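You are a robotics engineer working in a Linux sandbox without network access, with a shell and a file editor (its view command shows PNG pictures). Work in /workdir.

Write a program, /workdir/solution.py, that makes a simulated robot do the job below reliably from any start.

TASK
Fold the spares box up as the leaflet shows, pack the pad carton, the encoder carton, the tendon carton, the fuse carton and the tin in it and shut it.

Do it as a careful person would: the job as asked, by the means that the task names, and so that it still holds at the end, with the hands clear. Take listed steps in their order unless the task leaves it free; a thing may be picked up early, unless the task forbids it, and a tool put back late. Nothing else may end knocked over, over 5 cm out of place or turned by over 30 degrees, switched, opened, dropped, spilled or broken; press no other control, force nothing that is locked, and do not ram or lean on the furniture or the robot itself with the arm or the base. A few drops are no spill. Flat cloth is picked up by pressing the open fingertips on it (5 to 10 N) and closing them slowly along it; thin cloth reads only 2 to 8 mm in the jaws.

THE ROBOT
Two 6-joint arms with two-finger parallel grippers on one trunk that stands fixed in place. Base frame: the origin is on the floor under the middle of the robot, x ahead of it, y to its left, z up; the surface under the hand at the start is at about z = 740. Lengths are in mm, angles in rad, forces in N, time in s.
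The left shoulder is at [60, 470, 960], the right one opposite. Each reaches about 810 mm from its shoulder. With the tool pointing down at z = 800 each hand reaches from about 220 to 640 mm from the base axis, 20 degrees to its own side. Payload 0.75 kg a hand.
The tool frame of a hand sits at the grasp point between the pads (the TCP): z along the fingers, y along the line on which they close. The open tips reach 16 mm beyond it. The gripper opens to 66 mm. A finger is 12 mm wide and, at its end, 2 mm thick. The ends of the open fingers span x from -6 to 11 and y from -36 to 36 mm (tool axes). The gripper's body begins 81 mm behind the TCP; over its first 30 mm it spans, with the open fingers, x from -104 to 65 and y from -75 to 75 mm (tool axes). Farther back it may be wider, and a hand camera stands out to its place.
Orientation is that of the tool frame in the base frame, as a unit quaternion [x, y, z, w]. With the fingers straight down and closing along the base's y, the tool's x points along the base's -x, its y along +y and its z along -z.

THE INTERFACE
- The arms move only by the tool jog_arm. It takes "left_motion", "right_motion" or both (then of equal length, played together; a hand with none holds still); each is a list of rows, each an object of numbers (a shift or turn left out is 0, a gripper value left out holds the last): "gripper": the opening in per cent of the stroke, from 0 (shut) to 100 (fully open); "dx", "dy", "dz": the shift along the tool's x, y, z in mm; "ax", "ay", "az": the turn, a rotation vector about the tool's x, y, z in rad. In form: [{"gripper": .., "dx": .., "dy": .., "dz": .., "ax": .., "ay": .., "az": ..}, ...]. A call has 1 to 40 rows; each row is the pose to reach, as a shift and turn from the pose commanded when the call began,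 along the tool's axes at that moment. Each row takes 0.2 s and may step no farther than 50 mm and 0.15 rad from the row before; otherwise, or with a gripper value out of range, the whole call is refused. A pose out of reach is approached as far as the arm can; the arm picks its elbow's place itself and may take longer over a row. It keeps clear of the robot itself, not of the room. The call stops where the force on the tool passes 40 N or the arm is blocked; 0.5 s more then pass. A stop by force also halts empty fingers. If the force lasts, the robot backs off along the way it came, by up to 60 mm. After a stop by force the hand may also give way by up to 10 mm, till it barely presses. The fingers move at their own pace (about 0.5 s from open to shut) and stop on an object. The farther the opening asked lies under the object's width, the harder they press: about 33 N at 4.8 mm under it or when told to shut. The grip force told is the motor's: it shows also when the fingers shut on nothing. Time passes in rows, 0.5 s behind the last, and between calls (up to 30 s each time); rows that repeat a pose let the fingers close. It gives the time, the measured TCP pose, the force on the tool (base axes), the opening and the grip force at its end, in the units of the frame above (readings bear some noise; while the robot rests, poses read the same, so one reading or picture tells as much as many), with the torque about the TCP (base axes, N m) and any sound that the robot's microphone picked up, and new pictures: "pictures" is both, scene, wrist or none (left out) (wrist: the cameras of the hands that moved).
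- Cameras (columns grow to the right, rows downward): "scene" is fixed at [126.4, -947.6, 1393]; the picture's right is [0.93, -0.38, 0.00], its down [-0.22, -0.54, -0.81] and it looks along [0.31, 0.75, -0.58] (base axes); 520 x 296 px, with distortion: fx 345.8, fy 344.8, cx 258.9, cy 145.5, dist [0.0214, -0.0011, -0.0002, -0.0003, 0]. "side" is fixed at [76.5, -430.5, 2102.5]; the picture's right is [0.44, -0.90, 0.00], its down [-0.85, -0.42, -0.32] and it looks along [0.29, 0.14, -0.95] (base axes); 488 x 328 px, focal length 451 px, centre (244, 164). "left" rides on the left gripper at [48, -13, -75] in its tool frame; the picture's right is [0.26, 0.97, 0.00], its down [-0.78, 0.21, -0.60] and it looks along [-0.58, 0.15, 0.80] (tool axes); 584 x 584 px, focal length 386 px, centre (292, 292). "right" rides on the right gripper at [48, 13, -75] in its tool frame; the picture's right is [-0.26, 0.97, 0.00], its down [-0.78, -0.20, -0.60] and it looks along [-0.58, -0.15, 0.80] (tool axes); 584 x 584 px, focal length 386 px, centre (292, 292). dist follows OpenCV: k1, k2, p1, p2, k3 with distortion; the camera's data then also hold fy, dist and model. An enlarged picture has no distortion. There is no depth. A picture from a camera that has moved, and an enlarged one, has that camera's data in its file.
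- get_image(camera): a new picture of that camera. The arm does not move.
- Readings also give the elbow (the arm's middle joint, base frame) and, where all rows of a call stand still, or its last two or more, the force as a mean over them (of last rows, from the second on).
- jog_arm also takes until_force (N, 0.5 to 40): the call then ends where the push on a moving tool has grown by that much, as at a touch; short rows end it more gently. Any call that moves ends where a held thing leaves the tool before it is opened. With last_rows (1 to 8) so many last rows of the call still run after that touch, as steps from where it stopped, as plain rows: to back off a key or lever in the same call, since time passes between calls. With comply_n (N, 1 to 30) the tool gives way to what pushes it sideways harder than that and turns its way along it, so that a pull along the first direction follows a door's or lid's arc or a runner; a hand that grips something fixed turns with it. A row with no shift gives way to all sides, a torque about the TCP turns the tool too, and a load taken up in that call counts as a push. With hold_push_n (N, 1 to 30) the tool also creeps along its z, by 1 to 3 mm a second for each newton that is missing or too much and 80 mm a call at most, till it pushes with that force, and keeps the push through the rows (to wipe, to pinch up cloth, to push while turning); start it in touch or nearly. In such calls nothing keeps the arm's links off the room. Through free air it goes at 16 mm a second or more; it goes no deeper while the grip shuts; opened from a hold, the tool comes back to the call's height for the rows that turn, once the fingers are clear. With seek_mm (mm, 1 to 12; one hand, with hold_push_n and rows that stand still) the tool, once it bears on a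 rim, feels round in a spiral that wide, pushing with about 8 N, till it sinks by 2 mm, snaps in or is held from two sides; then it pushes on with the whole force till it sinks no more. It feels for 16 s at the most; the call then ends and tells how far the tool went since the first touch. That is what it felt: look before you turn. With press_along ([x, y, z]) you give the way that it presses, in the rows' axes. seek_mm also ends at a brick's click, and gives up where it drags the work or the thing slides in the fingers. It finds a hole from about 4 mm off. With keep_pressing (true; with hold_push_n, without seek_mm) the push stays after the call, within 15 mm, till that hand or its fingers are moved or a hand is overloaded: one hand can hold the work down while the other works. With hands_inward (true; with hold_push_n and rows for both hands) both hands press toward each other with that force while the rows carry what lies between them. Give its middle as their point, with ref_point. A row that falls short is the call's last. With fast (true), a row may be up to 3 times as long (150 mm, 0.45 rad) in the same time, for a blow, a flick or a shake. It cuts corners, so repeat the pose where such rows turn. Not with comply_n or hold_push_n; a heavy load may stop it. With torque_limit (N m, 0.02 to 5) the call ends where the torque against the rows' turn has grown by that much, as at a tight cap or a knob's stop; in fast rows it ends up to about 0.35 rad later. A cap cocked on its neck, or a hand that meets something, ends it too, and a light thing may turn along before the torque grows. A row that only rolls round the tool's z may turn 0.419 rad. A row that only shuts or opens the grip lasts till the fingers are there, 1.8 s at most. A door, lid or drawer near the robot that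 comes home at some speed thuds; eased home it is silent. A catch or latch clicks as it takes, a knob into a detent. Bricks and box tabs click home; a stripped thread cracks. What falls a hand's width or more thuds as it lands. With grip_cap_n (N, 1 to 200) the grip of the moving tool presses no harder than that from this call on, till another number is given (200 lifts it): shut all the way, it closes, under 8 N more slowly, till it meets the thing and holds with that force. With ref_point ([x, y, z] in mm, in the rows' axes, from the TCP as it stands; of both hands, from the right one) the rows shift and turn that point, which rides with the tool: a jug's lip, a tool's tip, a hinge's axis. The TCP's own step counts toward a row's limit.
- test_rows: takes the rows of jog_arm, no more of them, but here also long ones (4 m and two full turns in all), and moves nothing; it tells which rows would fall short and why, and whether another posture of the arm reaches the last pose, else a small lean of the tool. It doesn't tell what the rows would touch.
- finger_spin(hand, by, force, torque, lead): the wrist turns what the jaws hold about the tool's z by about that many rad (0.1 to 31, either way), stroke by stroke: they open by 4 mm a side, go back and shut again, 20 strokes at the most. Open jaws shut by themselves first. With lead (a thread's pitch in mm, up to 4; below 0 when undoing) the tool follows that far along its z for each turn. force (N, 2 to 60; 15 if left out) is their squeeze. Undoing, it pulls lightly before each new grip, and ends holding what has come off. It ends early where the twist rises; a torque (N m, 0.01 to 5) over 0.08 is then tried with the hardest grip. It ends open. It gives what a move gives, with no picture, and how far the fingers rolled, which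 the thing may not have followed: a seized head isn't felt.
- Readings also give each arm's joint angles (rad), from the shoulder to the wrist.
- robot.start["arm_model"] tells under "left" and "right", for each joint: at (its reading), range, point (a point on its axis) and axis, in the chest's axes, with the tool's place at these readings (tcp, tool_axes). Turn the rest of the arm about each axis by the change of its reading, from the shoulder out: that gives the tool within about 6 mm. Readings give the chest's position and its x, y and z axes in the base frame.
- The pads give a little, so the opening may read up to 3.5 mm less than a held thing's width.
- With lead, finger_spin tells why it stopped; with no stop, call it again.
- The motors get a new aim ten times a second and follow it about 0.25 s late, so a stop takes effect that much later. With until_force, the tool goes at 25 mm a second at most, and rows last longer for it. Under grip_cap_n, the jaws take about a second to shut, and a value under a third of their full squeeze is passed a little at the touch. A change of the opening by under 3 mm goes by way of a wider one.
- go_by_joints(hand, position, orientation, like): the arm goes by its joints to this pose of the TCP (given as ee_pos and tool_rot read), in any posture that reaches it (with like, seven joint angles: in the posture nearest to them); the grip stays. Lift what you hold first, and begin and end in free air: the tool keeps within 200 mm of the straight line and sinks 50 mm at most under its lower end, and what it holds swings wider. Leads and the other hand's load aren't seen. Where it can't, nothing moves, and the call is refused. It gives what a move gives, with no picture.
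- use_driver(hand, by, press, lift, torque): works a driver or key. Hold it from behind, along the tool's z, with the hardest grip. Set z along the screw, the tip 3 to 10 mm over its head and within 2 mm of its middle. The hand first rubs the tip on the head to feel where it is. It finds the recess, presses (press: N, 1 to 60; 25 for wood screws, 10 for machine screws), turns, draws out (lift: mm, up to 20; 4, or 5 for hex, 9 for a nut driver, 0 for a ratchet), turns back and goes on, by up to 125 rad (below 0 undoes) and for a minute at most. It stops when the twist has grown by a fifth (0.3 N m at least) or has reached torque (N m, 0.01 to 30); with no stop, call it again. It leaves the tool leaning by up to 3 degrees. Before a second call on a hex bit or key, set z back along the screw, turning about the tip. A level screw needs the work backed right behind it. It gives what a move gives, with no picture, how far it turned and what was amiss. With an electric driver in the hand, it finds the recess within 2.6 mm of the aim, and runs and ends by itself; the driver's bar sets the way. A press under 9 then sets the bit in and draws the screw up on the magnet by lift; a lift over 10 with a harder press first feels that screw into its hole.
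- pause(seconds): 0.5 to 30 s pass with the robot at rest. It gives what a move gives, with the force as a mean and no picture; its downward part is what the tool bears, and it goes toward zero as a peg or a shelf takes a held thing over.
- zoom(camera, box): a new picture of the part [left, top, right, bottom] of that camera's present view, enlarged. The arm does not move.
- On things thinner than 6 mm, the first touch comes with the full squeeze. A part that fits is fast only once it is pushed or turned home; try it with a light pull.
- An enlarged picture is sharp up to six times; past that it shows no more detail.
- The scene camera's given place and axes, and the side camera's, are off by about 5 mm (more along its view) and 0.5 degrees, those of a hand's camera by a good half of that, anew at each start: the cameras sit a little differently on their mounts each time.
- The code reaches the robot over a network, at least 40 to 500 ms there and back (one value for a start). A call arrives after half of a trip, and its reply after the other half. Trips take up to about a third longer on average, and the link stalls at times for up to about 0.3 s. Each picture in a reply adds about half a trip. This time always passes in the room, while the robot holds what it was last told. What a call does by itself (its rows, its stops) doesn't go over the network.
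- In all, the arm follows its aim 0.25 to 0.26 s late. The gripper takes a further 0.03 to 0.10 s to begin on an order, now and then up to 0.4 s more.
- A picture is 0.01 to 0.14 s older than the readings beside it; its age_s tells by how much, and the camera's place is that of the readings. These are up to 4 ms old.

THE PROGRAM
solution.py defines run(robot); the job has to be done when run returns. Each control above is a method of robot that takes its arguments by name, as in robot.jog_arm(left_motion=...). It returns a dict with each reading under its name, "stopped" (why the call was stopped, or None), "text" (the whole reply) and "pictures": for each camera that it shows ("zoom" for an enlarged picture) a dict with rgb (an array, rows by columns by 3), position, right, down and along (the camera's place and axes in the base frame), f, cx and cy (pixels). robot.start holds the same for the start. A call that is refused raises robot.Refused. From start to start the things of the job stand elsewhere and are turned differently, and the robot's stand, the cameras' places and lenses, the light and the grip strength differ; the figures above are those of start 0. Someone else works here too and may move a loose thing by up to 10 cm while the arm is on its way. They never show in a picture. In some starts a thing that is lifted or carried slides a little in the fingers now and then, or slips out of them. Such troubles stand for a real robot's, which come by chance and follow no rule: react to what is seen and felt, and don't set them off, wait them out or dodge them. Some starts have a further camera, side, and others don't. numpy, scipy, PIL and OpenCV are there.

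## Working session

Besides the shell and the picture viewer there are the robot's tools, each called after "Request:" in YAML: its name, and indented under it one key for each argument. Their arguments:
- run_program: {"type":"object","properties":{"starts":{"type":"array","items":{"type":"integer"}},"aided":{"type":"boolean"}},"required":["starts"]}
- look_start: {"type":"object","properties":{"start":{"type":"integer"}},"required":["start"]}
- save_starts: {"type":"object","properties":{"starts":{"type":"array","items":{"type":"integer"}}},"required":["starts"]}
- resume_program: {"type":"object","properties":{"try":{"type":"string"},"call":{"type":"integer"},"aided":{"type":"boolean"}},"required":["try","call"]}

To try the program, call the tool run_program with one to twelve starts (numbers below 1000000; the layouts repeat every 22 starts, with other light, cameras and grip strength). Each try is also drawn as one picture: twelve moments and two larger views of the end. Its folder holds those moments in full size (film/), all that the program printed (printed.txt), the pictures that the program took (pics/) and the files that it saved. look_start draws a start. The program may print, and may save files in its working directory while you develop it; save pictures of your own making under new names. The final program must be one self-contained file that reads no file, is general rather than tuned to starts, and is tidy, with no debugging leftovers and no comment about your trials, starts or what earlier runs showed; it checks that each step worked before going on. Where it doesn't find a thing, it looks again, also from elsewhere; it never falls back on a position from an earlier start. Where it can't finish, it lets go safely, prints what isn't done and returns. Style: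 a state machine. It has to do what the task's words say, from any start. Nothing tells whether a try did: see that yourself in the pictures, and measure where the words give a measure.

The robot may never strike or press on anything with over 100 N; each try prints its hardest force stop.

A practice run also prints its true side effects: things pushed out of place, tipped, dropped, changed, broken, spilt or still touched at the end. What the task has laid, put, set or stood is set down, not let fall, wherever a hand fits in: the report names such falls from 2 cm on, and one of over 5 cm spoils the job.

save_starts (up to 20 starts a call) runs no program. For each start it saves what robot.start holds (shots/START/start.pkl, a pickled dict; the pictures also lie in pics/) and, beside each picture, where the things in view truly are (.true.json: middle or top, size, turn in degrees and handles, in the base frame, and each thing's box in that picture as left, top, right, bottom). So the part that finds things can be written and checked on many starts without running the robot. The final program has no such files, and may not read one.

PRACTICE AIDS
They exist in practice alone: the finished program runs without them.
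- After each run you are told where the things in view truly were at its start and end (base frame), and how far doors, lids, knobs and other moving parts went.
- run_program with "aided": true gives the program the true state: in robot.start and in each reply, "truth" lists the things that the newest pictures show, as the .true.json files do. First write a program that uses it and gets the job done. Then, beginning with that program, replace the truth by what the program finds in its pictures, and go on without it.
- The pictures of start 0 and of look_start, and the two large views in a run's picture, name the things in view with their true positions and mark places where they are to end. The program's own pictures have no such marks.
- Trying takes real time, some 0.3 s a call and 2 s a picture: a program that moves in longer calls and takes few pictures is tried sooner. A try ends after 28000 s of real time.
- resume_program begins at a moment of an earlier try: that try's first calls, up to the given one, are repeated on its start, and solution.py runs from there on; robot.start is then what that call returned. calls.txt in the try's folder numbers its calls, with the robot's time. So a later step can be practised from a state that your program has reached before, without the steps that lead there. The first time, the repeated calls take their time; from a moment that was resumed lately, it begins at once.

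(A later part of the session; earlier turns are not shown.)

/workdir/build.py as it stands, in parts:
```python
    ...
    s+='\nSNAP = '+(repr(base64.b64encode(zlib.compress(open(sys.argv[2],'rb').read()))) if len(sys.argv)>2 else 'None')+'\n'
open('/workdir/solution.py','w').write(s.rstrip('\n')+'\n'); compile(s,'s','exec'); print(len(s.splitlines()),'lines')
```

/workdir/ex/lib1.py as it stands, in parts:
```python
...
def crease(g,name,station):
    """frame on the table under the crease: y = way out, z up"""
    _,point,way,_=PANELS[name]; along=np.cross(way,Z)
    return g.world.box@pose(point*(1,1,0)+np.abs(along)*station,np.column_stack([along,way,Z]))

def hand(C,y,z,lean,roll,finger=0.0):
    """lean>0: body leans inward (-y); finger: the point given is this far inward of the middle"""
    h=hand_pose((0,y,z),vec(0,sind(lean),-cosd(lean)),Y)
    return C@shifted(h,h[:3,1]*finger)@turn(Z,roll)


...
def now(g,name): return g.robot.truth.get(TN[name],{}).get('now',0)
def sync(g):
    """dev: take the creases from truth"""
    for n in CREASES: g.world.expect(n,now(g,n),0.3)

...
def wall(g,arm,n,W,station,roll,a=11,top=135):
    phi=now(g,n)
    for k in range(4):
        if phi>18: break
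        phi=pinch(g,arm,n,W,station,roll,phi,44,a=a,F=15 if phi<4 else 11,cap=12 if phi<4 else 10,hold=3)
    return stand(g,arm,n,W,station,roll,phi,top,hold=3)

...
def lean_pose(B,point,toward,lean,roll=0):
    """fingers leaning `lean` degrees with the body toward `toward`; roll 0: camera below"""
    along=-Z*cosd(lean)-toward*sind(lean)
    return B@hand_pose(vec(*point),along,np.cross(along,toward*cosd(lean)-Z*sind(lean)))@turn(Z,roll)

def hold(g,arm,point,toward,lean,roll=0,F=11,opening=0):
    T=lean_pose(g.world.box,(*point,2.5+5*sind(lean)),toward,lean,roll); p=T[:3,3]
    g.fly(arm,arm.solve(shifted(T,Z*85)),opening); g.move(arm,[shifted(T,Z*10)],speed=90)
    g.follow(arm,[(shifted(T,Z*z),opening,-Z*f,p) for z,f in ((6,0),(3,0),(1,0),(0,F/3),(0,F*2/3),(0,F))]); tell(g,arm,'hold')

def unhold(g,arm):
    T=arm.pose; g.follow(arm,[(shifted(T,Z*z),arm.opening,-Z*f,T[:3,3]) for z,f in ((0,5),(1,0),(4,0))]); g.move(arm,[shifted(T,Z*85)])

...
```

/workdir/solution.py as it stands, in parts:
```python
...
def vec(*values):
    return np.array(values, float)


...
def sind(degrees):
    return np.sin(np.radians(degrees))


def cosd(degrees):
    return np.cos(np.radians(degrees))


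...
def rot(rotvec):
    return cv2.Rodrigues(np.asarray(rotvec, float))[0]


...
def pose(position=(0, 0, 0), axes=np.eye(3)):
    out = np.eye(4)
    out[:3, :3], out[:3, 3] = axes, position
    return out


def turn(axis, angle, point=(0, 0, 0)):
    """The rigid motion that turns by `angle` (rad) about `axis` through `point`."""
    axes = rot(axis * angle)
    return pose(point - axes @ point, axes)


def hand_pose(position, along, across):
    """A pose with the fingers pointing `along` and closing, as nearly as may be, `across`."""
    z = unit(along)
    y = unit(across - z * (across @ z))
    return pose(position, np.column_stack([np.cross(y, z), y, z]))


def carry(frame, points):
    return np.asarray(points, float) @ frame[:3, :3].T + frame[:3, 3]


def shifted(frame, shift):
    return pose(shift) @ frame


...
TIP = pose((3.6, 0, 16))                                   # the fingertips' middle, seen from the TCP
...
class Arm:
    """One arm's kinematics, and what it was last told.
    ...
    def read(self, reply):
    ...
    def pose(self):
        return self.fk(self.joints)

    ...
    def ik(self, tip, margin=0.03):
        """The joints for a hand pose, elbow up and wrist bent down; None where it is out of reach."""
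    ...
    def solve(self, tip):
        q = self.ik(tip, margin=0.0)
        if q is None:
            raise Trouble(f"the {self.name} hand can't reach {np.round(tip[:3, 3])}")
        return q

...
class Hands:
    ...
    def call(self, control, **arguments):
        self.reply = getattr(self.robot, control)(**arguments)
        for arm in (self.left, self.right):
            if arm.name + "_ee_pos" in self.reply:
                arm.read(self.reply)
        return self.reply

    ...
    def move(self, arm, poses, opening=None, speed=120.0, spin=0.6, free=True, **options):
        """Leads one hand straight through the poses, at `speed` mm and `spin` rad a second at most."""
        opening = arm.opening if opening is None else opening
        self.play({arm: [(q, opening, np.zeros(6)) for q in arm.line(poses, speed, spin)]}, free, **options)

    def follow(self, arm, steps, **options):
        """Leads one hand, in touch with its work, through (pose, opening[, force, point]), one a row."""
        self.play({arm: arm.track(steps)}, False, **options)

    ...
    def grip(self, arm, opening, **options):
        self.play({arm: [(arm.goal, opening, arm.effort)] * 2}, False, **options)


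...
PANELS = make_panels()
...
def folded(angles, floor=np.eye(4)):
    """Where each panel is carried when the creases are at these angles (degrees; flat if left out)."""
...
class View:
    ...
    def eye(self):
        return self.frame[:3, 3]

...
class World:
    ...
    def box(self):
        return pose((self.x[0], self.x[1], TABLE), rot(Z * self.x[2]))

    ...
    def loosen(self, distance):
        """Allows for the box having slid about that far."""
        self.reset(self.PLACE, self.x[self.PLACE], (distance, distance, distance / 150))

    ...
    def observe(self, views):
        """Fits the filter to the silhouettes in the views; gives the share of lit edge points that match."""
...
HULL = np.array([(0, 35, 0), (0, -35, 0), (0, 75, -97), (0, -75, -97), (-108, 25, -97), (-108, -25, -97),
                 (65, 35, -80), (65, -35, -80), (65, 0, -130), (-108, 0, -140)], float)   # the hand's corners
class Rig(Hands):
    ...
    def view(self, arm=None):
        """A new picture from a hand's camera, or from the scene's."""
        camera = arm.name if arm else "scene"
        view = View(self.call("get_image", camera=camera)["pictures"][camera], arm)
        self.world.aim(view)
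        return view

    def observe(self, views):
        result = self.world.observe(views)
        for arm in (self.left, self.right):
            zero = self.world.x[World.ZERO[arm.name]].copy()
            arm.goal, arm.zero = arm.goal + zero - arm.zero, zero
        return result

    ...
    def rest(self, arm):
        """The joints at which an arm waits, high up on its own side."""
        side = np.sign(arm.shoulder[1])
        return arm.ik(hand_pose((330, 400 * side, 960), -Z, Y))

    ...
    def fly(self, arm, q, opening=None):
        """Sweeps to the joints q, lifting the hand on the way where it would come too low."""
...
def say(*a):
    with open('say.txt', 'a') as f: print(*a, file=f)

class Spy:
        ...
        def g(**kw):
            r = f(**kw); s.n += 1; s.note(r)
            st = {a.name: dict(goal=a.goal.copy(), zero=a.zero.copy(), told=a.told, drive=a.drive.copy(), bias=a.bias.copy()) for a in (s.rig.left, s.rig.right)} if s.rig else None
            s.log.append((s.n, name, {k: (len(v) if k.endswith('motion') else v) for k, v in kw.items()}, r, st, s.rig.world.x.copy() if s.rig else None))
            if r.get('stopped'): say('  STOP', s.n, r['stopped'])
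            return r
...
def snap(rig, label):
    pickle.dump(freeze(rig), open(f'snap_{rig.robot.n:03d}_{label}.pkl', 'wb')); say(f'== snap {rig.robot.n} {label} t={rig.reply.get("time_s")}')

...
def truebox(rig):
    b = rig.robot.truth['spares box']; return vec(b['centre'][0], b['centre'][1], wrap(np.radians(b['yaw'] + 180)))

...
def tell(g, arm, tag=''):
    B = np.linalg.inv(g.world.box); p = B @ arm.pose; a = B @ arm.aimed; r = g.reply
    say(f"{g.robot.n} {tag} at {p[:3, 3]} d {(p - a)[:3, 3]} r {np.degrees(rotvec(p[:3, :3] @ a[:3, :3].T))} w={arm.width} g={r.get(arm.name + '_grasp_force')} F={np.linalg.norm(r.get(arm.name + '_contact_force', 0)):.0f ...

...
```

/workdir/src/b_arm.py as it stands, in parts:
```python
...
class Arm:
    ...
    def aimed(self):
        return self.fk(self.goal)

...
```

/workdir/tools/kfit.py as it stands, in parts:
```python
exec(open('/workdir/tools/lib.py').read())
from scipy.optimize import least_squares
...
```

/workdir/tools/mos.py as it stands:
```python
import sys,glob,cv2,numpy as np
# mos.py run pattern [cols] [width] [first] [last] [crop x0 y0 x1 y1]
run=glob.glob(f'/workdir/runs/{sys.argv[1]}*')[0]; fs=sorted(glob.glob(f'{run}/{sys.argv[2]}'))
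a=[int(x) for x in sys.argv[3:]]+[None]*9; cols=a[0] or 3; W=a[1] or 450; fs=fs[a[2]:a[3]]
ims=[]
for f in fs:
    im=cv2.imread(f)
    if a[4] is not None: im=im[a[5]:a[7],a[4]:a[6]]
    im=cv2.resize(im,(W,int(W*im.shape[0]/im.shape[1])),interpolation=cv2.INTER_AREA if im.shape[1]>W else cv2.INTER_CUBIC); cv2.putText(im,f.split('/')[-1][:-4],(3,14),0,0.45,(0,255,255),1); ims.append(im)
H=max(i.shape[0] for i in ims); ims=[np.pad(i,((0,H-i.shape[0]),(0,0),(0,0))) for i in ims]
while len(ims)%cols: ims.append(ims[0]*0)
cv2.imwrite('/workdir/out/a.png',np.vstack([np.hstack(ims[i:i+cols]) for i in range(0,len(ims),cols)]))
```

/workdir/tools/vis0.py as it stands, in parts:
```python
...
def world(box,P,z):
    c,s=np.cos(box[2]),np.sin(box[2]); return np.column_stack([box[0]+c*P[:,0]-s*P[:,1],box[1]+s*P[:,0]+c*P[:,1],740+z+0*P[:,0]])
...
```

```bash
cd /workdir && cat >> ex/lib1.py <<'EOF'

def relook(g,arm,d=8):
    v=g.view(arm); g.world.x[:3]=truebox(g)+(3.5,1,0); g.world.loosen(2); sync(g); m=g.observe([v]); say('   look',int(m[0]),int(m[1]),(g.world.x[:3]-truebox(g))*[1,1,57])

def on(g,name,angles,G): return folded(angles,g.world.box)[name]@G
def grip_on(name,r,station,roll,pitch=0):
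    _,point,way,_=PANELS[name]
    return hand_pose(point+way*r+np.abs(np.cross(way,Z))*station,-way,-Z)@turn(Y,np.radians(pitch))@turn(Z,roll)

def grab(g,arm,name,W,station,roll,phi):
    w=g.world; C=crease(g,name,station); h=W*sind(phi)-2; edge=W*cosd(phi)+1.25*sind(phi)
    over=lambda z: hand(C,edge+6,z,0,roll,-33)
    g.fly(arm,arm.solve(over(80)),66); relook(g,arm); C=crease(g,name,station)
    g.move(arm,[over(14)]); g.move(arm,[over(4)],speed=30)
    steps=[]
    for f in np.r_[phi,phi,np.arange(phi+2,50,4),55,62,70,80,90]:
        o=h/np.tan(np.radians(min(f,89.9)))+2.5/sind(f)-0.087*h*(f<80); zt=W*sind(f)-h+2.5; yb=W*cosd(f)+1.25
        steps.append((hand(C,yb,zt,0,roll,-max(o,2.5)/2),o if f<80 else 0))
    k=len(steps)//2
    g.follow(arm,steps[:k],grip_cap_n=200); g.follow(arm,steps[k:]+steps[-1:]*2); tell(g,arm,'raised')
    return grip_on(name,W-h+1,station,roll)

def ear(g,arm,s,e,top,pitch,roll,r=44,z=32):
    w=g.world; phi=now(g,('side',s))
    def K(f,z,out=0):
        T=hand_pose((81.4*s+out*s,(83.2+r)*e,z),vec(0,e*sind(pitch),-cosd(pitch)),X)@turn(Z,roll)
        return w.box@turn(Z,np.radians(f)*s*e,vec(81.4*s,83.2*e,0))@T
    out=42*cosd(phi)
    g.fly(arm,arm.solve(K(0,85,out)),45); relook(g,arm)
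    g.move(arm,[K(0,z,out)],speed=70); g.follow(arm,[(K(0,z,out*k),o) for k,o in ((1,30),(.7,15),(.3,0),(0,0),(0,0))]); tell(g,arm,f'got')
    for a,b in ((0,top/2),(top/2,top)):
        g.move(arm,[K(f,z+0.5) for f in np.linspace(a,b,8)],speed=50,spin=0.6,free=False); tell(g,arm,'%.0f'%b)
    g.call('pause',seconds=3); g.move(arm,[K(f,z) for f in np.linspace(top,0.6*top,5)],speed=50,spin=0.6,free=False)
    g.grip(arm,25); g.move(arm,[K(0.6*top,90)]); tell(g,arm,'free')
EOF
cat > ex/p10.py <<'EOF'
def experiment(g):
    L,R,w=g.left,g.right,g.world
    g.call('get_image',camera='right'); g.fly(R,g.rest(R))
    G=grab(g,L,'inner',49.1,0,0,18.5)
    g.move(L,[on(g,'inner',{'inner':f},G) for f in np.linspace(90,48,6)],free=False,spin=0.4)
    T=L.aimed; g.follow(L,[(T,0,-Z*f,carry(w.box,(0,144,0))) for f in (2,4)]); tell(g,L,'holding'); snap(g,'held')
    ear(g,R,1,-1,147,5,np.pi); ear(g,R,-1,-1,147,5,np.pi); snap(g,'back')
    ear(g,R,-1,1,147,10,np.pi); ear(g,R,1,1,147,10,0); snap(g,'ears')
EOF
cat > /tmp/chk.py <<'EOF'
import sys,pickle,glob; sys.path.insert(0,'/workdir')
exec(open('/workdir/solution.py').read())
st=pickle.load(open('/workdir/runs/029_start14/snap_141_sides.pkl','rb'))
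L=Arm(st['start'],'left'); R=Arm(st['start'],'right')
def span(arm,T): return np.linalg.norm(carry(T,-TIP[:3,3]-Z*arm.hand)-arm.shoulder)
def H(B,s,e,f,pitch,roll,z=32,r=44):
    T=hand_pose((81.4*s,(83.2+r)*e,z),vec(0,e*sind(pitch),-cosd(pitch)),X)@turn(Z,roll)
    return B@turn(Z,np.radians(f)*s*e,vec(81.4*s,83.2*e,0))@T
for x,y,yaw in ((360,-140,15),(375,-140,0)):
    B=pose((x,y,740),rot(Z*np.radians(yaw)))
    print([L.ik(folded({'inner':f},B)['inner']@grip_on('inner',36,0,0)) for f in (90,70,48)])
    for s,e,arm in ((1,1,R),(-1,1,R),(1,-1,R),(-1,-1,R)):
        for pitch in (5,12):
            for roll in (0,np.pi):
                Ts=[H(B,s,e,f,pitch,roll) for f in np.linspace(0,148,9)]+[H(B,s,e,f,pitch,roll,85) for f in (0,88)]
                qs=[arm.ik(T) for T in Ts]
                if any(q is None for q in qs) or np.abs(np.diff(np.array(qs[:9])[:,5])).max()>1: continue
                sp=max(span(arm,T) for T in Ts); xm=min(carry(T,HULL)[:,0].min() for T in Ts)
                far=max((carry(np.linalg.inv(B)@T,HULL)[:,1]).max() for T in Ts)
                print(s,e,f'p{pitch} r{roll:.0f} sp{sp:.0f} x{xm:.0f} vmax{far:.0f} q5 {np.degrees(qs[0][5]):.0f}..{np.degrees(qs[8][5]):.0f}')
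EOF
./b ex/p10.py 031 178; python3 /tmp/chk.py
```

```text
1023 lines
[array([1.1, 0.9, 1.1, 0. , 1.2, 1.3]), array([1. , 0.6, 1.6, 0.2, 0.6, 1.1]), array([ 0.9,  0.6,  2. ,  2. ,  0.3, -0.7])]
1 1 p5 r0 sp578 x309 vmax191 q5 126..-23
1 1 p12 r0 sp569 x320 vmax181 q5 120..-21
-1 1 p5 r3 sp467 x178 vmax227 q5 -42..106
-1 1 p12 r3 sp446 x181 vmax214 q5 -51..115
1 -1 p5 r3 sp483 x353 vmax22 q5 -70..76
1 -1 p12 r3 sp493 x363 vmax12 q5 -63..69
-1 -1 p5 r0 sp368 x240 vmax51 q5 120..-31
-1 -1 p12 r0 sp344 x237 vmax40 q5 130..-41
[array([1. , 1. , 0.9, 0. , 1.3, 1. ]), array([0.9, 0.7, 1.4, 0.3, 0.7, 0.7]), array([ 0.8,  0.7,  1.7,  1.3,  0.5, -0.3])]
1 1 p5 r0 sp594 x349 vmax191 q5 137..-12
1 1 p12 r0 sp580 x359 vmax181 q5 132..-11
-1 1 p5 r3 sp506 x219 vmax227 q5 -29..119
-1 1 p12 r3 sp483 x219 vmax214 q5 -35..125
1 -1 p5 r3 sp468 x349 vmax22 q5 -57..89
1 -1 p12 r3 sp477 x359 vmax12 q5 -51..80
-1 -1 p5 r0 sp369 x219 vmax51 q5 138..-12
-1 -1 p12 r0 sp350 x219 vmax40 q5 145..-16
```

```bash
cd /workdir && cat > ex/p10.py <<'EOF'
def experiment(g):
    L,R,w=g.left,g.right,g.world
    g.call('get_image',camera='right'); g.fly(R,g.rest(R))
    G=grab(g,L,'inner',52.2,38,0,18.5)
    g.move(L,[on(g,'inner',{'inner':f},G) for f in np.linspace(90,42,6)],free=False,spin=0.4)
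    T=L.aimed; g.follow(L,[(T,0,-Z*f,carry(w.box,(38,144,0))) for f in (2,4)]); tell(g,L,'holding'); snap(g,'held')
    ear(g,R,1,-1,147,5,np.pi); ear(g,R,-1,-1,147,5,0); snap(g,'back')
    ear(g,R,1,1,147,12,0); snap(g,'three'); ear(g,R,-1,1,147,12,np.pi); snap(g,'ears')
EOF
./b ex/p10.py 031 178
```

```text
1023 lines
```

Request:
resume_program:
  try: "031_start14"
  call: 178
  aided: true

```text
start 14: the program ran to its end; ended at 416 s after 43 calls; force stops 0; side effects: spares box inner is still touched; picture: runs/032_start14/film.png
truly, at the start (base frame, mm): spares box middle [352.0, -164.0, 741.0], turned -176.0 degrees; pad carton middle [352.0, 107.0, 749.0], turned 105.0 degrees; spares box inside top [352.0, -166.0, 743.0], turned -176.0 degrees; encoder carton middle [333.0, 206.0, 750.0], turned 29.0 degrees; tendon carton middle [562.0, 183.0, 749.0], turned -138.0 degrees; fuse carton middle [433.0, 133.0, 749.0], turned 119.0 degrees; tin middle [636.0, 120.0, 749.0], turned 178.0 degrees; spares box right side middle [245.0, -172.0, 741.0], turned to -0.0 degrees (shut 90.0, open 0.0); spares box front wall middle [343.0, -52.0, 741.0], turned to -0.0 degrees (shut 90.0, open 0.0); spares box right front ear middle [237.0, -60.0, 741.0], turned to -0.0 degrees (shut 90.0, open 0.0); spares box wall top middle [341.0, -23.0, 741.0], turned to -0.0 degrees (shut 90.0, open 0.0); spares box back wall middle [361.0, -276.0, 741.0], turned to -0.0 degrees (shut 90.0, open 0.0); spares box left side middle [459.0, -155.0, 741.0], turned to -0.0 degrees (shut 90.0, open 0.0); spares box inner wall middle [339.0, 5.0, 741.0], turned to -0.0 degrees (shut 90.0, open 0.0); spares box right back ear middle [254.0, -284.0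, 741.0], turned to 0.0 degrees (shut 90.0, open 0.0); spares box left front ear middle [450.0, -43.0, 741.0], turned to -0.0 degrees (shut 90.0, open 0.0)
truly, at the end (base frame, mm): spares box middle [351.0, -138.0, 742.0], turned -165.0 degrees; pad carton middle [352.0, 107.0, 749.0], turned 105.0 degrees; spares box inside top [352.0, -139.0, 743.0], turned -165.0 degrees; encoder carton middle [333.0, 206.0, 750.0], turned 29.0 degrees; tendon carton middle [562.0, 183.0, 749.0], turned -138.0 degrees; fuse carton middle [433.0, 133.0, 749.0], turned 119.0 degrees; tin middle [636.0, 120.0, 749.0], turned 178.0 degrees; spares box right front ear middle [236.0, -52.0, 767.0], turned to 0.1 degrees (shut 90.0, open 0.0); spares box inner wall middle [309.0, 22.0, 756.0], turned to 35.1 degrees (shut 90.0, open 0.0); spares box wall top middle [315.0, -1.0, 741.0], turned to 1.1 degrees (shut 90.0, open 0.0); spares box front wall middle [322.0, -29.0, 742.0], turned to -1.0 degrees (shut 90.0, open 0.0); spares box left front ear middle [382.0, -40.0, 771.0], turned to 82.7 degrees (shut 90.0, open 0.0); spares box right side middle [265.0, -161.0, 767.0], turned to 73.4 degrees (shut 90.0, open 0.0); spares box left side middle [433.0, -116.0, 767.0], turned to 83.7 degrees (shut 90.0, open 0.0); spares box right back ear middle [314.0, -237.0, 774.0], turned to 83.8 degrees (shut 90.0, open 0.0); spares box left back ear middle [427.0, -206.0, 770.0], turned to 84.4 degrees (shut 90.0, open 0.0)
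truly, parts that move: spares box right side turns from 90 (shut) to 0 (open) degrees: -0 at the start, -0 to 90.8 on the way, 73.4 at the end; spares box front wall turns from 90 (shut) to 0 (open) degrees: -0 at the start, -4.1 to 2.1 on the way, -1 at the end; spares box right front ear turns from 90 (shut) to 0 (open) degrees: -0 at the start, -0 to 0.1 on the way, 0.1 at the end; spares box wall top turns from 90 (shut) to 0 (open) degrees: -0 at the start, -0 to 12.8 on the way, 1.1 at the end; spares box back wall turns from 90 (shut) to 0 (open) degrees: -0 at the start, -0.4 to 0.5 on the way, 0.5 at the end; spares box left side turns from 90 (shut) to 0 (open) degrees: -0 at the start, -0 to 143.4 on the way, 83.7 at the end; spares box inner wall turns from 90 (shut) to 0 (open) degrees: -0 at the start, -0 to 51.5 on the way, 35.1 at the end; spares box right back ear turns from 90 (shut) to 0 (open) degrees: 0 at the start, -0.1 to 146.9 on the way, 83.8 at the end
```

```bash
cd /workdir && cat runs/032*/say.txt | sed 's/np.int64//g'
```

```text
   look 10 48 [ 4.2 -1.9 -0.9]
186 raised at [ 37.5 144.6  39.2] d [-0.5  0.2 -0.9] r [-0.3  0.1 -0. ] w=7.3 g=9.6 F=18 | left front ear=-0.9 inner wall=51.5 wall top=12.8 front wall=2.1 left side=82.7 right side=73.0 | box [363.0, -154.0, 742.0] -164.0 tilt 1
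188 holding at [ 37.1 175.9  23.5] d [-0.9  2.8 -3.6] r [ 0.5  0.  -0. ] w=2.1 g=30.7 F=9 | inner wall=37.1 left front ear=-0.9 wall top=3.0 left side=82.7 right side=73.0 | box [359.0, -136.0, 742.0] -164.0 tilt 0
== snap 188 held t=338.6
   look 72 134 [ 3.7  3.5 -0.1]
192 got at [  82.1 -125.5   33.9] d [0.7 1.7 1.9] r [-0.  -0.7 -0.6] w=2.1 g=31.2 F=16 | left back ear=1.4 inner wall=37.5 left front ear=-0.9 wall top=1.6 front wall=-1.1 left lid wing=0.7 left side=90.5 | box [361.0, -135.0, 742.0] -164.0 tilt 0
193 74 at [ 37.8 -96.4  33.6] d [-1.4 -0.7  1.1] r [ 0.2 -0.1  0.1] w=2.1 g=30.9 F=13 | left back ear=72.8 inner wall=37.1 left front ear=-0.9 wall top=0.9 left side=89.9 | box [357.0, -136.0, 742.0] -165.0 tilt 0
194 147 at [ 58.1 -48.2  33.7] d [ 0.7 -1.9  1.2] r [ 0.1 -0.4 -0.4] w=2.1 g=31.2 F=13 | left back ear=147.4 left side=89.8 inner wall=36.9 left front ear=-0.9 wall top=0.8 right side=72.9 | box [359.0, -136.0, 742.0] -164.0 tilt 0
198 free at [ 39.5 -84.7  91.7] d [ 2.1 -0.1  1.7] r [ 0.2 -0.3 -0.1] w=24.7 g=0.0 F=7 | inner wall=36.4 left back ear=84.4 left front ear=-0.9 wall top=0.7 left side=83.4 | box [357.0, -136.0, 742.0] -164.0 tilt 0
   look 75 78 [ 2.4  1.7 -0.3]
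202 got at [ -83.  -129.6   32.9] d [-1.6 -2.4  0.9] r [-0.2  0.1  0.9] w=2.1 g=30.7 F=14 | right back ear=2.5 inner wall=36.3 left front ear=-0.9 wall top=1.5 front wall=-1.5 right side=90.8 | box [353.0, -136.0, 742.0] -165.0 tilt 0
203 74 at [-39.1 -95.5  32.7] d [0.1 0.2 0.2] r [ 0.2  0.  -0.4] w=2.1 g=30.7 F=10 | right back ear=73.9 inner wall=36.1 left front ear=-0.9 wall top=0.8 left back ear=84.4 right side=90.7 | box [353.0, -136.0, 742.0] -165.0 tilt 0
204 147 at [-58.2 -43.5  35.1] d [-0.7  2.8  2.6] r [ 0.5 -0.5 -0.4] w=2.1 g=31.3 F=13 | right back ear=146.7 right side=89.1 inner wall=35.9 left front ear=-0.9 wall top=1.0 front wall=-0.9 left back ear=84.4 left side=83.4 | box [354.0, -137.0, 743.0] -165.0 tilt 0
208 free at [-37.9 -83.4  91.1] d [-0.4  1.2  1.1] r [ 0.5 -0.2  0.1] w=25.0 g=0.0 F=8 | inner wall=35.4 left front ear=-0.9 right back ear=83.9 wall top=0.9 left back ear=84.4 right side=73.4 left side=83.4 | box [353.0, -137.0, 742.0] -165.0 tilt 0
== snap 208 back t=386.7
   look 59 115 [3.1 1.3 0.1]
212 got at [ 81.7 126.5  29.7] d [ 0.3 -0.7 -2.3] r [ 0.1 -0.2 -0.1] w=1.9 g=31.4 F=25 | inner wall=35.6 wall top=0.8 front wall=-0.7 left side=89.8 left back ear=84.4 right side=73.4 | box [354.0, -137.0, 742.0] -165.0 tilt 0
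213 74 at [41.3 96.6 32.5] d [ 2.1  0.9 -0. ] r [ 0.1 -0.4 -0.5] w=1.9 g=30.7 F=9 | left front ear=72.8 inner wall=36.4 front wall=-4.1 wall top=3.2 left side=90.2 right side=73.4 left back ear=84.4 right back ear=83.9 | box [354.0, -137.0, 744.0] -165.0 tilt 0
214 147 at [55.8 48.9 30.5] d [-1.6  2.6 -2. ] r [ 0.2 -0.3 -1.6] w=1.9 g=30.7 F=19 | left front ear=144.5 left side=89.9 inner wall=35.4 wall top=1.7 front wall=-2.0 left back ear=84.4 right side=73.4 | box [352.0, -137.0, 742.0] -165.0 tilt 0
218 free at [37.2 84.2 89.2] d [-0.2 -0.3 -0.8] r [ 0.2 -0.3 -0.4] w=24.8 g=0.0 F=8 | inner wall=35.1 left front ear=82.7 wall top=1.2 front wall=-1.1 left side=83.7 right side=73.4 left back ear=84.4 right back ear=83.9 | box [351.0, -138.0, 742.0] -165.0 tilt 0
== snap 218 three t=410.1
   look 33 37 [ 3.2  1.2 -0.3]
,147,12,0); snap(g,'three'); ear(g,R,-1,1,147,12,np.pi); snap(g,'ears')
  File "solution.py", line 1009, in ear
    g.move(arm,[K(0,z,out)],speed=70); g.follow(arm,[(K(0,z,out*k),o) for k,o in ((1,30),(.7,15),(.3,0),(0,0),(0,0))]); tell(g,arm,f'got')
  File "solution.py", line 307, in move
    self.play({arm: [(q, opening, np.zeros(6)) for q in arm.line(poses, speed, spin)]}, free, **options)
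  File "solution.py", line 297, in play
    raise Trouble(reply["stopped"] or next(l for l in reply["text"].split("\n") if "out of reach" in l))
<run_path>.Trouble: right hand out of reach, approached as far as the arm can: row 4 (row 4: the arm would meet the robot's body; short by 8.0 mm and 0.0 rad)

== snap 221 end t=415.8
```

```bash
cd /workdir && cat >> ex/lib1.py <<'EOF'

def rollover(g,L,R,roll=0):
    w=g.world; C=crease(g,'front',0)
    def A(f1,psi,lean,o,r=38,z=0):
        f3=min(psi,90)*0.9 if psi<100 else psi/2+31*(180-psi)/80
        p=carry(folded({'front':f1,'rim':psi-f3,'inner':f3})['inner'],(0,144.4+r,0))
        y,zz=p[1]-86.6,p[2]+z
        if o is None: o=min(66,(2.5-y)/cosd(lean))
        return hand(C,y,zz,-lean,roll,o/2),o
    g.move(L,[A(30,10,40,66,r=45,z=25)[0]],opening=66); tell(g,L,'outside')
    g.follow(L,[A(f,10,40,66,r=40) for f in np.linspace(45,90,8)]); tell(g,L,'f1=90')
    g.follow(L,[A(90,p,np.interp(p,[60,90],[40,32]),66) for p in np.linspace(15,90,10)]); tell(g,L,'psi=90')
    g.follow(L,[A(90,p,np.interp(p,[90,140],[32,15]),None if p>105 else 55) for p in np.linspace(96,140,9)]); tell(g,L,'psi=140'); g.view(L); g.view()
    snap(g,'psi140')
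    unhold(g,R); g.fly(R,g.rest(R)); w.x[:2]+=(-15,25); C=crease(g,'front',0)
    T,o=A(90,140,10,None); g.move(L,[T],opening=o,free=False,speed=40); tell(g,L,'dragged')
    g.follow(L,[A(90,p,np.interp(p,[140,160],[10,0]),None) for p in np.linspace(145,170,6)]); tell(g,L,'psi=170')
    T=hand(C,-3.4,18,0,roll); g.follow(L,[(T,o) for o in (10,0,0,0)]); tell(g,L,'shut'); say([l for l in g.reply['text'].split('\n') if 'sound' in l or 'heard' in l]); g.view(L)
    snap(g,'squeezed')
    g.grip(L,40); g.move(L,[shifted(T,Z*70)]); tell(g,L,'free'); g.view(L)
EOF
cat > ex/p11.py <<'EOF'
def experiment(g):
    L,R,w=g.left,g.right,g.world
    g.call('get_image',camera='right'); G=np.linalg.inv(w.box)@L.aimed
    w.x[:3]=(378,-135,np.radians(3)); g.move(L,[w.box@G],free=False,speed=30,spin=0.15); tell(g,L,'moved')
    ear(g,R,-1,1,147,12,np.pi); snap(g,'ears')
    hold(g,R,(15,-35),-Y,15,np.pi,F=10)
    G=np.linalg.inv(on(g,'inner',{'inner':38},np.eye(4)))@L.aimed; G=grip_on('inner',G[1,3]-144.4,38,0); say(G[:3,3])
    for part in ((0.05,0.1,0.2,0.3),(0.45,0.6,0.8,1)):
        g.move(L,[on(g,'inner',{'front':72*k,'inner':40+50*k-72*k},G) for k in part],free=False,speed=30,spin=0.3); tell(g,L,'lift')
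    g.call('pause',seconds=2); g.grip(L,30); T=L.aimed; g.move(L,[shifted(T,Z*45)]); tell(g,L,'released'); g.view(L); snap(g,'lifted')
    g.move(L,[lean_pose(w.box,(0,190,120),Y,30)@turn(Z,np.pi/2)])
    rollover(g,L,R)
EOF
./b ex/p11.py 032 218; cat > /tmp/chk.py <<'EOF'
exec(open('/workdir/solution.py').read())
print(lean_pose(np.eye(4),(0,190,120),Y,30)@turn(Z,np.pi/2)); print(hand(np.eye(4),190,120,-30,0))
EOF
python3 /tmp/chk.py
```

```text
1047 lines
[[  1.    0.    0.    0. ]
 [  0.   -0.9  -0.5 190. ]
 [ -0.    0.5  -0.9 120. ]
 [  0.    0.    0.    1. ]]
[[ -1.    0.    0.    0. ]
 [  0.    0.9  -0.5 190. ]
 [  0.   -0.5  -0.9 120. ]
 [  0.    0.    0.    1. ]]
```

```bash
cd /workdir && sed -i 's/lean_pose(w.box,(0,190,120),Y,30)@turn(Z,np.pi\/2)/hand(w.box,190,120,-30,0)/' ex/p11.py && ./b ex/p11.py 032 218
```

```text
1047 lines
```

Request:
resume_program:
  try: "032_start14"
  call: 218
  aided: true

```text
start 14: the program ran to its end; ended at 422 s after 7 calls; force stops 0; side effects: spares box inner is still touched; spares box right front ear is still touched; picture: runs/033_start14/film.png
truly, at the start (base frame, mm): spares box middle [352.0, -164.0, 741.0], turned -176.0 degrees; pad carton middle [352.0, 107.0, 749.0], turned 105.0 degrees; spares box inside top [352.0, -166.0, 743.0], turned -176.0 degrees; encoder carton middle [333.0, 206.0, 750.0], turned 29.0 degrees; tendon carton middle [562.0, 183.0, 749.0], turned -138.0 degrees; fuse carton middle [433.0, 133.0, 749.0], turned 119.0 degrees; tin middle [636.0, 120.0, 749.0], turned 178.0 degrees; spares box right side middle [245.0, -172.0, 741.0], turned to -0.0 degrees (shut 90.0, open 0.0); spares box front wall middle [343.0, -52.0, 741.0], turned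 to -0.0 degrees (shut 90.0, open 0.0); spares box right front ear middle [237.0, -60.0, 741.0], turned to -0.0 degrees (shut 90.0, open 0.0); spares box wall top middle [341.0, -23.0, 741.0], turned to -0.0 degrees (shut 90.0, open 0.0); spares box back wall middle [361.0, -276.0, 741.0], turned to -0.0 degrees (shut 90.0, open 0.0); spares box left side middle [459.0, -155.0, 741.0], turned to -0.0 degrees (shut 90.0, open 0.0); spares box inner wall middle [339.0, 5.0, 741.0], turned to -0.0 degrees (shut 90.0, open 0.0); spares box right back ear middle [254.0, -284.0, 741.0], turned to 0.0 degrees (shut 90.0, open 0.0); spares box left front ear middle [450.0, -43.0, 741.0], turned to -0.0 degrees (shut 90.0, open 0.0)
truly, at the end (base frame, mm): spares box middle [374.0, -130.0, 744.0], turned 180.0 degrees; pad carton middle [352.0, 107.0, 749.0], turned 105.0 degrees; spares box inside top [374.0, -131.0, 745.0], turned 180.0 degrees; encoder carton middle [333.0, 206.0, 750.0], turned 29.0 degrees; tendon carton middle [562.0, 183.0, 749.0], turned -138.0 degrees; fuse carton middle [433.0, 133.0, 749.0], turned 119.0 degrees; tin middle [636.0, 120.0, 749.0], turned 178.0 degrees; spares box right front ear middle [291.0, -16.0, 767.0], turned to 1.7 degrees (shut 90.0, open 0.0); spares box inner wall middle [375.0, 34.0, 763.0], turned to 33.0 degrees (shut 90.0, open 0.0); spares box wall top middle [375.0, 12.0, 746.0], turned to 5.4 degrees (shut 90.0, open 0.0); spares box left front ear middle [430.0, -43.0, 774.0], turned to 82.6 degrees (shut 90.0, open 0.0); spares box front wall middle [375.0, -17.0, 745.0], turned to 2.3 degrees (shut 90.0, open 0.0); spares box right side middle [289.0, -129.0, 767.0], turned to 83.7 degrees (shut 90.0, open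 0.0); spares box left side middle [458.0, -130.0, 771.0], turned to 83.5 degrees (shut 90.0, open 0.0); spares box right back ear middle [317.0, -215.0, 771.0], turned to 83.8 degrees (shut 90.0, open 0.0); spares box left back ear middle [429.0, -216.0, 773.0], turned to 84.3 degrees (shut 90.0, open 0.0)
truly, parts that move: spares box right side turns from 90 (shut) to 0 (open) degrees: -0 at the start, -0 to 90.8 on the way, 83.7 at the end; spares box front wall turns from 90 (shut) to 0 (open) degrees: -0 at the start, -4.1 to 2.3 on the way, 2.3 at the end; spares box right front ear turns from 90 (shut) to 0 (open) degrees: -0 at the start, -0 to 1.7 on the way, 1.7 at the end; spares box wall top turns from 90 (shut) to 0 (open) degrees: -0 at the start, -0 to 12.8 on the way, 5.4 at the end; spares box back wall turns from 90 (shut) to 0 (open) degrees: -0 at the start, -0.4 to 0.5 on the way, 0.5 at the end; spares box left side turns from 90 (shut) to 0 (open) degrees: -0 at the start, -0 to 90.5 on the way, 83.5 at the end; spares box inner wall turns from 90 (shut) to 0 (open) degrees: -0 at the start, -0 to 51.5 on the way, 33 at the end; spares box right back ear turns from 90 (shut) to 0 (open) degrees: 0 at the start, -0.1 to 146.9 on the way, 83.8 at the end
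```

```bash
cd /workdir && cat runs/033*/say.txt | sed 's/np.int64//g'
```

```text
220 moved at [ 43.  164.8  26.3] d [ 1.5  1.7 -0.8] r [-0.1 -0.1  0.2] w=2.0 g=30.7 F=11 | inner wall=34.9 wall top=4.3 left front ear=82.7 front wall=2.0 left side=83.6 right side=73.4 left back ear=84.3 right back ear=83.8 | box [381.0, -132.0, 742.0] -176.0 tilt 0
   look 33 39 [ 3.4  1.2 -0.3]
224 got at [-81.9 127.8  33.9] d [-0.5  0.6  1.9] r [ 0.2 -0.  -0.1] w=1.8 g=30.8 F=13 | inner wall=34.7 wall top=4.5 front wall=2.3 left front ear=82.6 right side=89.7 left side=83.5 right back ear=83.8 left back ear=84.3 | box [381.0, -131.0, 742.0] -176.0 tilt 0
  STOP 225 stopped in row 14 (right hand): the arm was blocked; the commanded pose is now the measured one
tion.py", line 794, in run
    try: experiment(rig)
  File "solution.py", line 1038, in experiment
    ear(g,R,-1,1,147,12,np.pi); snap(g,'ears')
  File "solution.py", line 1011, in ear
    g.move(arm,[K(f,z+0.5) for f in np.linspace(a,b,8)],speed=50,spin=0.6,free=False); tell(g,arm,'%.0f'%b)
  File "solution.py", line 307, in move
    self.play({arm: [(q, opening, np.zeros(6)) for q in arm.line(poses, speed, spin)]}, free, **options)
  File "solution.py", line 297, in play
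    raise Trouble(reply["stopped"] or next(l for l in reply["text"].split("\n") if "out of reach" in l))
<run_path>.Trouble: stopped in row 14 (right hand): the arm was blocked; the commanded pose is now the measured one

== snap 225 end t=422.4
```

```bash
cd /workdir && python3 - <<'EOF'
import pickle,numpy as np
np.set_printoptions(suppress=True,precision=2,linewidth=200)
for n,name,kw,r,st,x in pickle.load(open('/workdir/runs/033_start14/log.pkl','rb')):
    if 'right_ee_pos' in r: print(n,name,kw,r['right_ee_pos'],r['right_joint angles'],r['right_contact_force'],r['right_ft_torque'],r['left_ee_pos'],r['left_contact_force'],st['right']['goal'])
EOF
ls runs/033_start14/film; python3 tools/mos.py 033 'film/*.png' 2 520 8 12
```

```text
220 jog_arm {'left_motion': 10} [376.3, -47.0, 842.4] [0.897, 0.885, 0.0, 0.908, 0.084, 1.525, 0.641] [6.6, 8.6, -4.9] [0.2, -0.09, -0.01] [414.4, 46.4, 775.9] [-8.6, 5.4, 4.4] [0.89 0.89 0.89 0.13 1.53 0.64]
221 jog_arm {'right_motion': 12} [275.7, -16.6, 837.2] [1.098, 0.562, 0.0, 1.525, 0.094, 0.902, -0.611] [7.3, 13.6, -4.7] [-0.27, 0.12, 0.02] [414.7, 46.1, 776.0] [-7.3, 4.9, 4.2] [ 1.08  0.56  1.53  0.14  0.88 -0.62]
223 jog_arm {'right_motion': 4} [280.7, -15.3, 784.8] [1.087, 0.667, 0.0, 1.536, 0.112, 0.785, -0.654] [-5.0, -7.8, 3.5] [-0.3, 0.09, 0.06] [414.8, 46.0, 776.0] [-6.1, 4.1, 4.5] [ 1.08  0.67  1.53  0.16  0.77 -0.66]
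224 jog_arm {'right_motion': 5} [291.8, -12.2, 786.0] [1.07, 0.684, 0.0, 1.497, 0.117, 0.805, -0.679] [-6.7, -11.1, 1.9] [0.29, -0.24, -0.03] [414.9, 46.5, 775.7] [-4.8, 4.5, 4.9] [ 1.06  0.68  1.49  0.16  0.79 -0.68]
225 jog_arm {'right_motion': 15} [291.0, -5.1, 787.0] [1.157, 0.686, 0.0, 1.497, -0.176, 0.78, 0.29] [2.4, 6.1, 1.3] [-0.49, 0.03, 0.39] [419.3, 45.1, 778.9] [-0.2, -1.4, -0.9] [ 1.05  0.68  1.49 -0.18  0.81  0.81]
00_315s.png
01_338s.png
02_338s.png
03_357s.png
04_357s.png
05_378s.png
06_378s.png
07_398s.png
08_398s.png
09_419s.png
10_419s.png
11_422s.png
```

View /workdir/out/a.png

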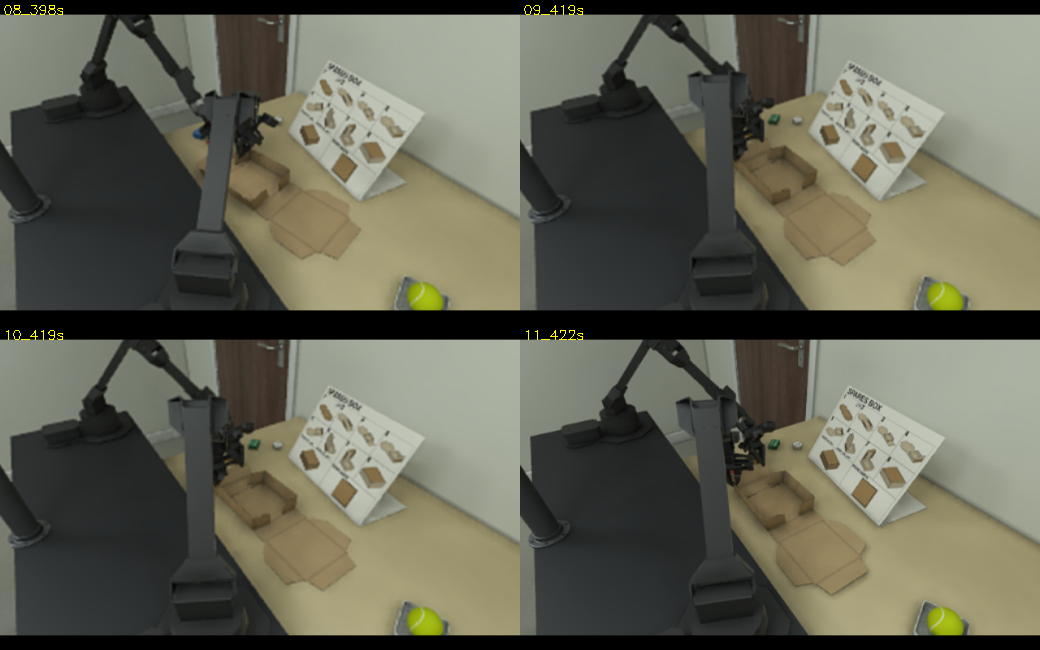

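```bash
cd /workdir
cat > ex/p11.py <<'EOF'
def experiment(g):
    L,R,w=g.left,g.right,g.world
    g.call('get_image',camera='right'); G=np.linalg.inv(w.box)@L.aimed
    g.fly(R,g.rest(R))
    w.x[:3]=(370,-112,np.radians(3)); g.move(L,[w.box@G],free=False,speed=30,spin=0.15); tell(g,L,'moved')
    g.grip(L,25); g.move(L,[L.aimed@pose((0,0,-40)),shifted(L.aimed@pose((0,0,-40)),Z*50)]); relook(g,L)
    hold(g,R,(0,-165),-Y,25,0,F=8)
    ear(g,L,-1,1,147,12,0); unhold(g,R); snap(g,'ears')
    hold(g,R,(0,-35),-Y,15,np.pi,F=10)
    G=grab(g,L,'inner',49.1,0,0,now(g,'inner')); say(G[:3,3])
    for part in ((0.05,0.1,0.2,0.3),(0.45,0.6,0.8,1)):
        g.move(L,[on(g,'inner',{'front':72*k,'inner':90-72*k},G) for k in part],free=False,speed=30,spin=0.3); tell(g,L,'lift')
    g.call('pause',seconds=2); g.grip(L,30); T=L.aimed; g.move(L,[shifted(T,Z*45)]); tell(g,L,'released'); g.view(L); snap(g,'lifted')
    g.move(L,[hand(w.box,190,120,-30,0)])
    rollover(g,L,R)
EOF
./b ex/p11.py 032 218
```

```text
1050 lines
```

Request:
resume_program:
  try: "032_start14"
  call: 218
  aided: true

```text
start 14: the program ran to its end; ended at 441 s after 15 calls; force stops 1, the hardest at 40 N; side effects: spares box lid is still touched; spares box right front ear is still touched; picture: runs/034_start14/film.png
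truly, at the start (base frame, mm): spares box middle [352.0, -164.0, 741.0], turned -176.0 degrees; pad carton middle [352.0, 107.0, 749.0], turned 105.0 degrees; spares box inside top [352.0, -166.0, 743.0], turned -176.0 degrees; encoder carton middle [333.0, 206.0, 750.0], turned 29.0 degrees; tendon carton middle [562.0, 183.0, 749.0], turned -138.0 degrees; fuse carton middle [433.0, 133.0, 749.0], turned 119.0 degrees; tin middle [636.0, 120.0, 749.0], turned 178.0 degrees; spares box right side middle [245.0, -172.0, 741.0], turned to -0.0 degrees (shut 90.0, open 0.0); spares box front wall middle [343.0, -52.0, 741.0], turned to -0.0 degrees (shut 90.0, open 0.0); spares box right front ear middle [237.0, -60.0, 741.0], turned to -0.0 degrees (shut 90.0, open 0.0); spares box wall top middle [341.0, -23.0, 741.0], turned to -0.0 degrees (shut 90.0, open 0.0); spares box back wall middle [361.0, -276.0, 741.0], turned to -0.0 degrees (shut 90.0, open 0.0); spares box left side middle [459.0, -155.0, 741.0], turned to -0.0 degrees (shut 90.0, open 0.0); spares box inner wall middle [339.0, 5.0, 741.0], turned to -0.0 degrees (shut 90.0, open 0.0); spares box right back ear middle [254.0, -284.0, 741.0], turned to 0.0 degrees (shut 90.0, open 0.0); spares box left front ear middle [450.0, -43.0, 741.0], turned to -0.0 degrees (shut 90.0, open 0.0)
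truly, at the end (base frame, mm): spares box middle [375.0, -103.0, 743.0], turned -178.0 degrees; pad carton middle [352.0, 108.0, 749.0], turned 105.0 degrees; spares box inside top [375.0, -105.0, 744.0], turned -178.0 degrees; encoder carton middle [333.0, 206.0, 750.0], turned 29.0 degrees; tendon carton middle [562.0, 183.0, 749.0], turned -138.0 degrees; fuse carton middle [433.0, 133.0, 749.0], turned 119.0 degrees; tin middle [636.0, 120.0, 749.0], turned 178.0 degrees; spares box right front ear middle [317.0, -33.0, 769.0], turned to 111.2 degrees (shut 90.0, open 0.0); spares box lid middle [384.0, -322.0, 742.0], turned to 1.5 degrees (shut 90.0, open 0.0); spares box back wall middle [380.0, -215.0, 742.0], turned to -1.5 degrees (shut 90.0, open 0.0); spares box front wall middle [370.0, 9.0, 743.0], turned to 1.0 degrees (shut 90.0, open 0.0); spares box right side middle [293.0, -106.0, 768.0], turned to 88.5 degrees (shut 90.0, open 0.0); spares box wall top middle [369.0, 38.0, 744.0], turned to 1.3 degrees (shut 90.0, open 0.0); spares box left front ear middle [427.0, -14.0, 771.0], turned to 82.4 degrees (shut 90.0, open 0.0); spares box right back ear middle [325.0, -192.0, 769.0], turned to 83.6 degrees (shut 90.0, open 0.0); spares box right lid wing middle [287.0, -329.0, 742.0], turned to 0.3 degrees (shut 90.0, open 0.0)
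truly, parts that move: spares box right side turns from 90 (shut) to 0 (open) degrees: -0 at the start, -0 to 88.5 on the way, 88.5 at the end; spares box front wall turns from 90 (shut) to 0 (open) degrees: -0 at the start, -1.1 to 1.9 on the way, 1 at the end; spares box right front ear turns from 90 (shut) to 0 (open) degrees: -0 at the start, -0 to 111.2 on the way, 111.2 at the end; spares box wall top turns from 90 (shut) to 0 (open) degrees: -0 at the start, -0 to 4.4 on the way, 1.3 at the end; spares box back wall turns from 90 (shut) to 0 (open) degrees: -0 at the start, -2.7 to 0.4 on the way, -1.5 at the end; spares box left side turns from 90 (shut) to 0 (open) degrees: -0 at the start, -0 to 83.7 on the way, 83.6 at the end; spares box inner wall turns from 90 (shut) to 0 (open) degrees: -0 at the start, -0 to 35.2 on the way, 25 at the end; spares box right back ear turns from 90 (shut) to 0 (open) degrees: 0 at the start, 0 to 83.9 on the way, 83.6 at the end
```

```bash
cd /workdir && cat runs/034*/say.txt | sed 's/np.int64//g; s/left back ear=[0-9.]*//; s/right back ear=[0-9.]*//'
```

```text
221 moved at [ 42.5 163.9  26. ] d [ 1.   0.7 -1.1] r [ 0.3 -0.   0.2] w=2.1 g=31.1 F=12 | inner wall=35.2 wall top=4.4 left front ear=82.7 front wall=1.9 left side=83.6 right side=73.4 | box [373.0, -110.0, 742.0] -176.0 tilt 0
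   look 22 137 [ 5.5 -2.2 -2.3]
227 hold at [  -2.4 -166.7    6. ] d [-2.4 -1.7  1.4] r [-0.  -0.3 -0.3] w=0.1 g=24.0 F=25 |   left lid wing=0.6 inner wall=25.0 wall top=1.3 | box [373.0, -109.0, 741.0] -176.0 tilt 0
   look 2 100 [ 3.7  1.1 -0.1]
231 got at [-90.1 129.1  29.8] d [-8.7  1.9 -2.2] r [ 1.2  1.2 -2.1] w=2.3 g=31.1 F=28 | right front ear=1.0 wall top=1.3 front wall=0.8 inner wall=25.0   | box [377.0, -111.0, 742.0] -177.0 tilt 0
232 74 at [-41.4  94.8  29.1] d [-2.2 -0.9 -3.4] r [-0.5 -0.1  1.9] w=2.2 g=31.1 F=28 | right front ear=65.5 lid=2.5 front wall=0.8 back wall=-2.7 wall top=1.3 inner wall=25.0 left front ear=82.7  | box [378.0, -111.0, 743.0] -177.0 tilt 0
  STOP 233 stopped in row 12 (right hand): the force on the tool passed its limit at 40 N (the readings are from after the stop); the commanded pose is now the measured one
ine 1041, in experiment
    ear(g,L,-1,1,147,12,0); unhold(g,R); snap(g,'ears')
  File "solution.py", line 1011, in ear
    g.move(arm,[K(f,z+0.5) for f in np.linspace(a,b,8)],speed=50,spin=0.6,free=False); tell(g,arm,'%.0f'%b)
  File "solution.py", line 307, in move
    self.play({arm: [(q, opening, np.zeros(6)) for q in arm.line(poses, speed, spin)]}, free, **options)
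  File "solution.py", line 297, in play
    raise Trouble(reply["stopped"] or next(l for l in reply["text"].split("\n") if "out of reach" in l))
<run_path>.Trouble: stopped in row 12 (right hand): the force on the tool passed its limit at 40 N (the readings are from after the stop); the commanded pose is now the measured one

== snap 233 end t=441.0
```

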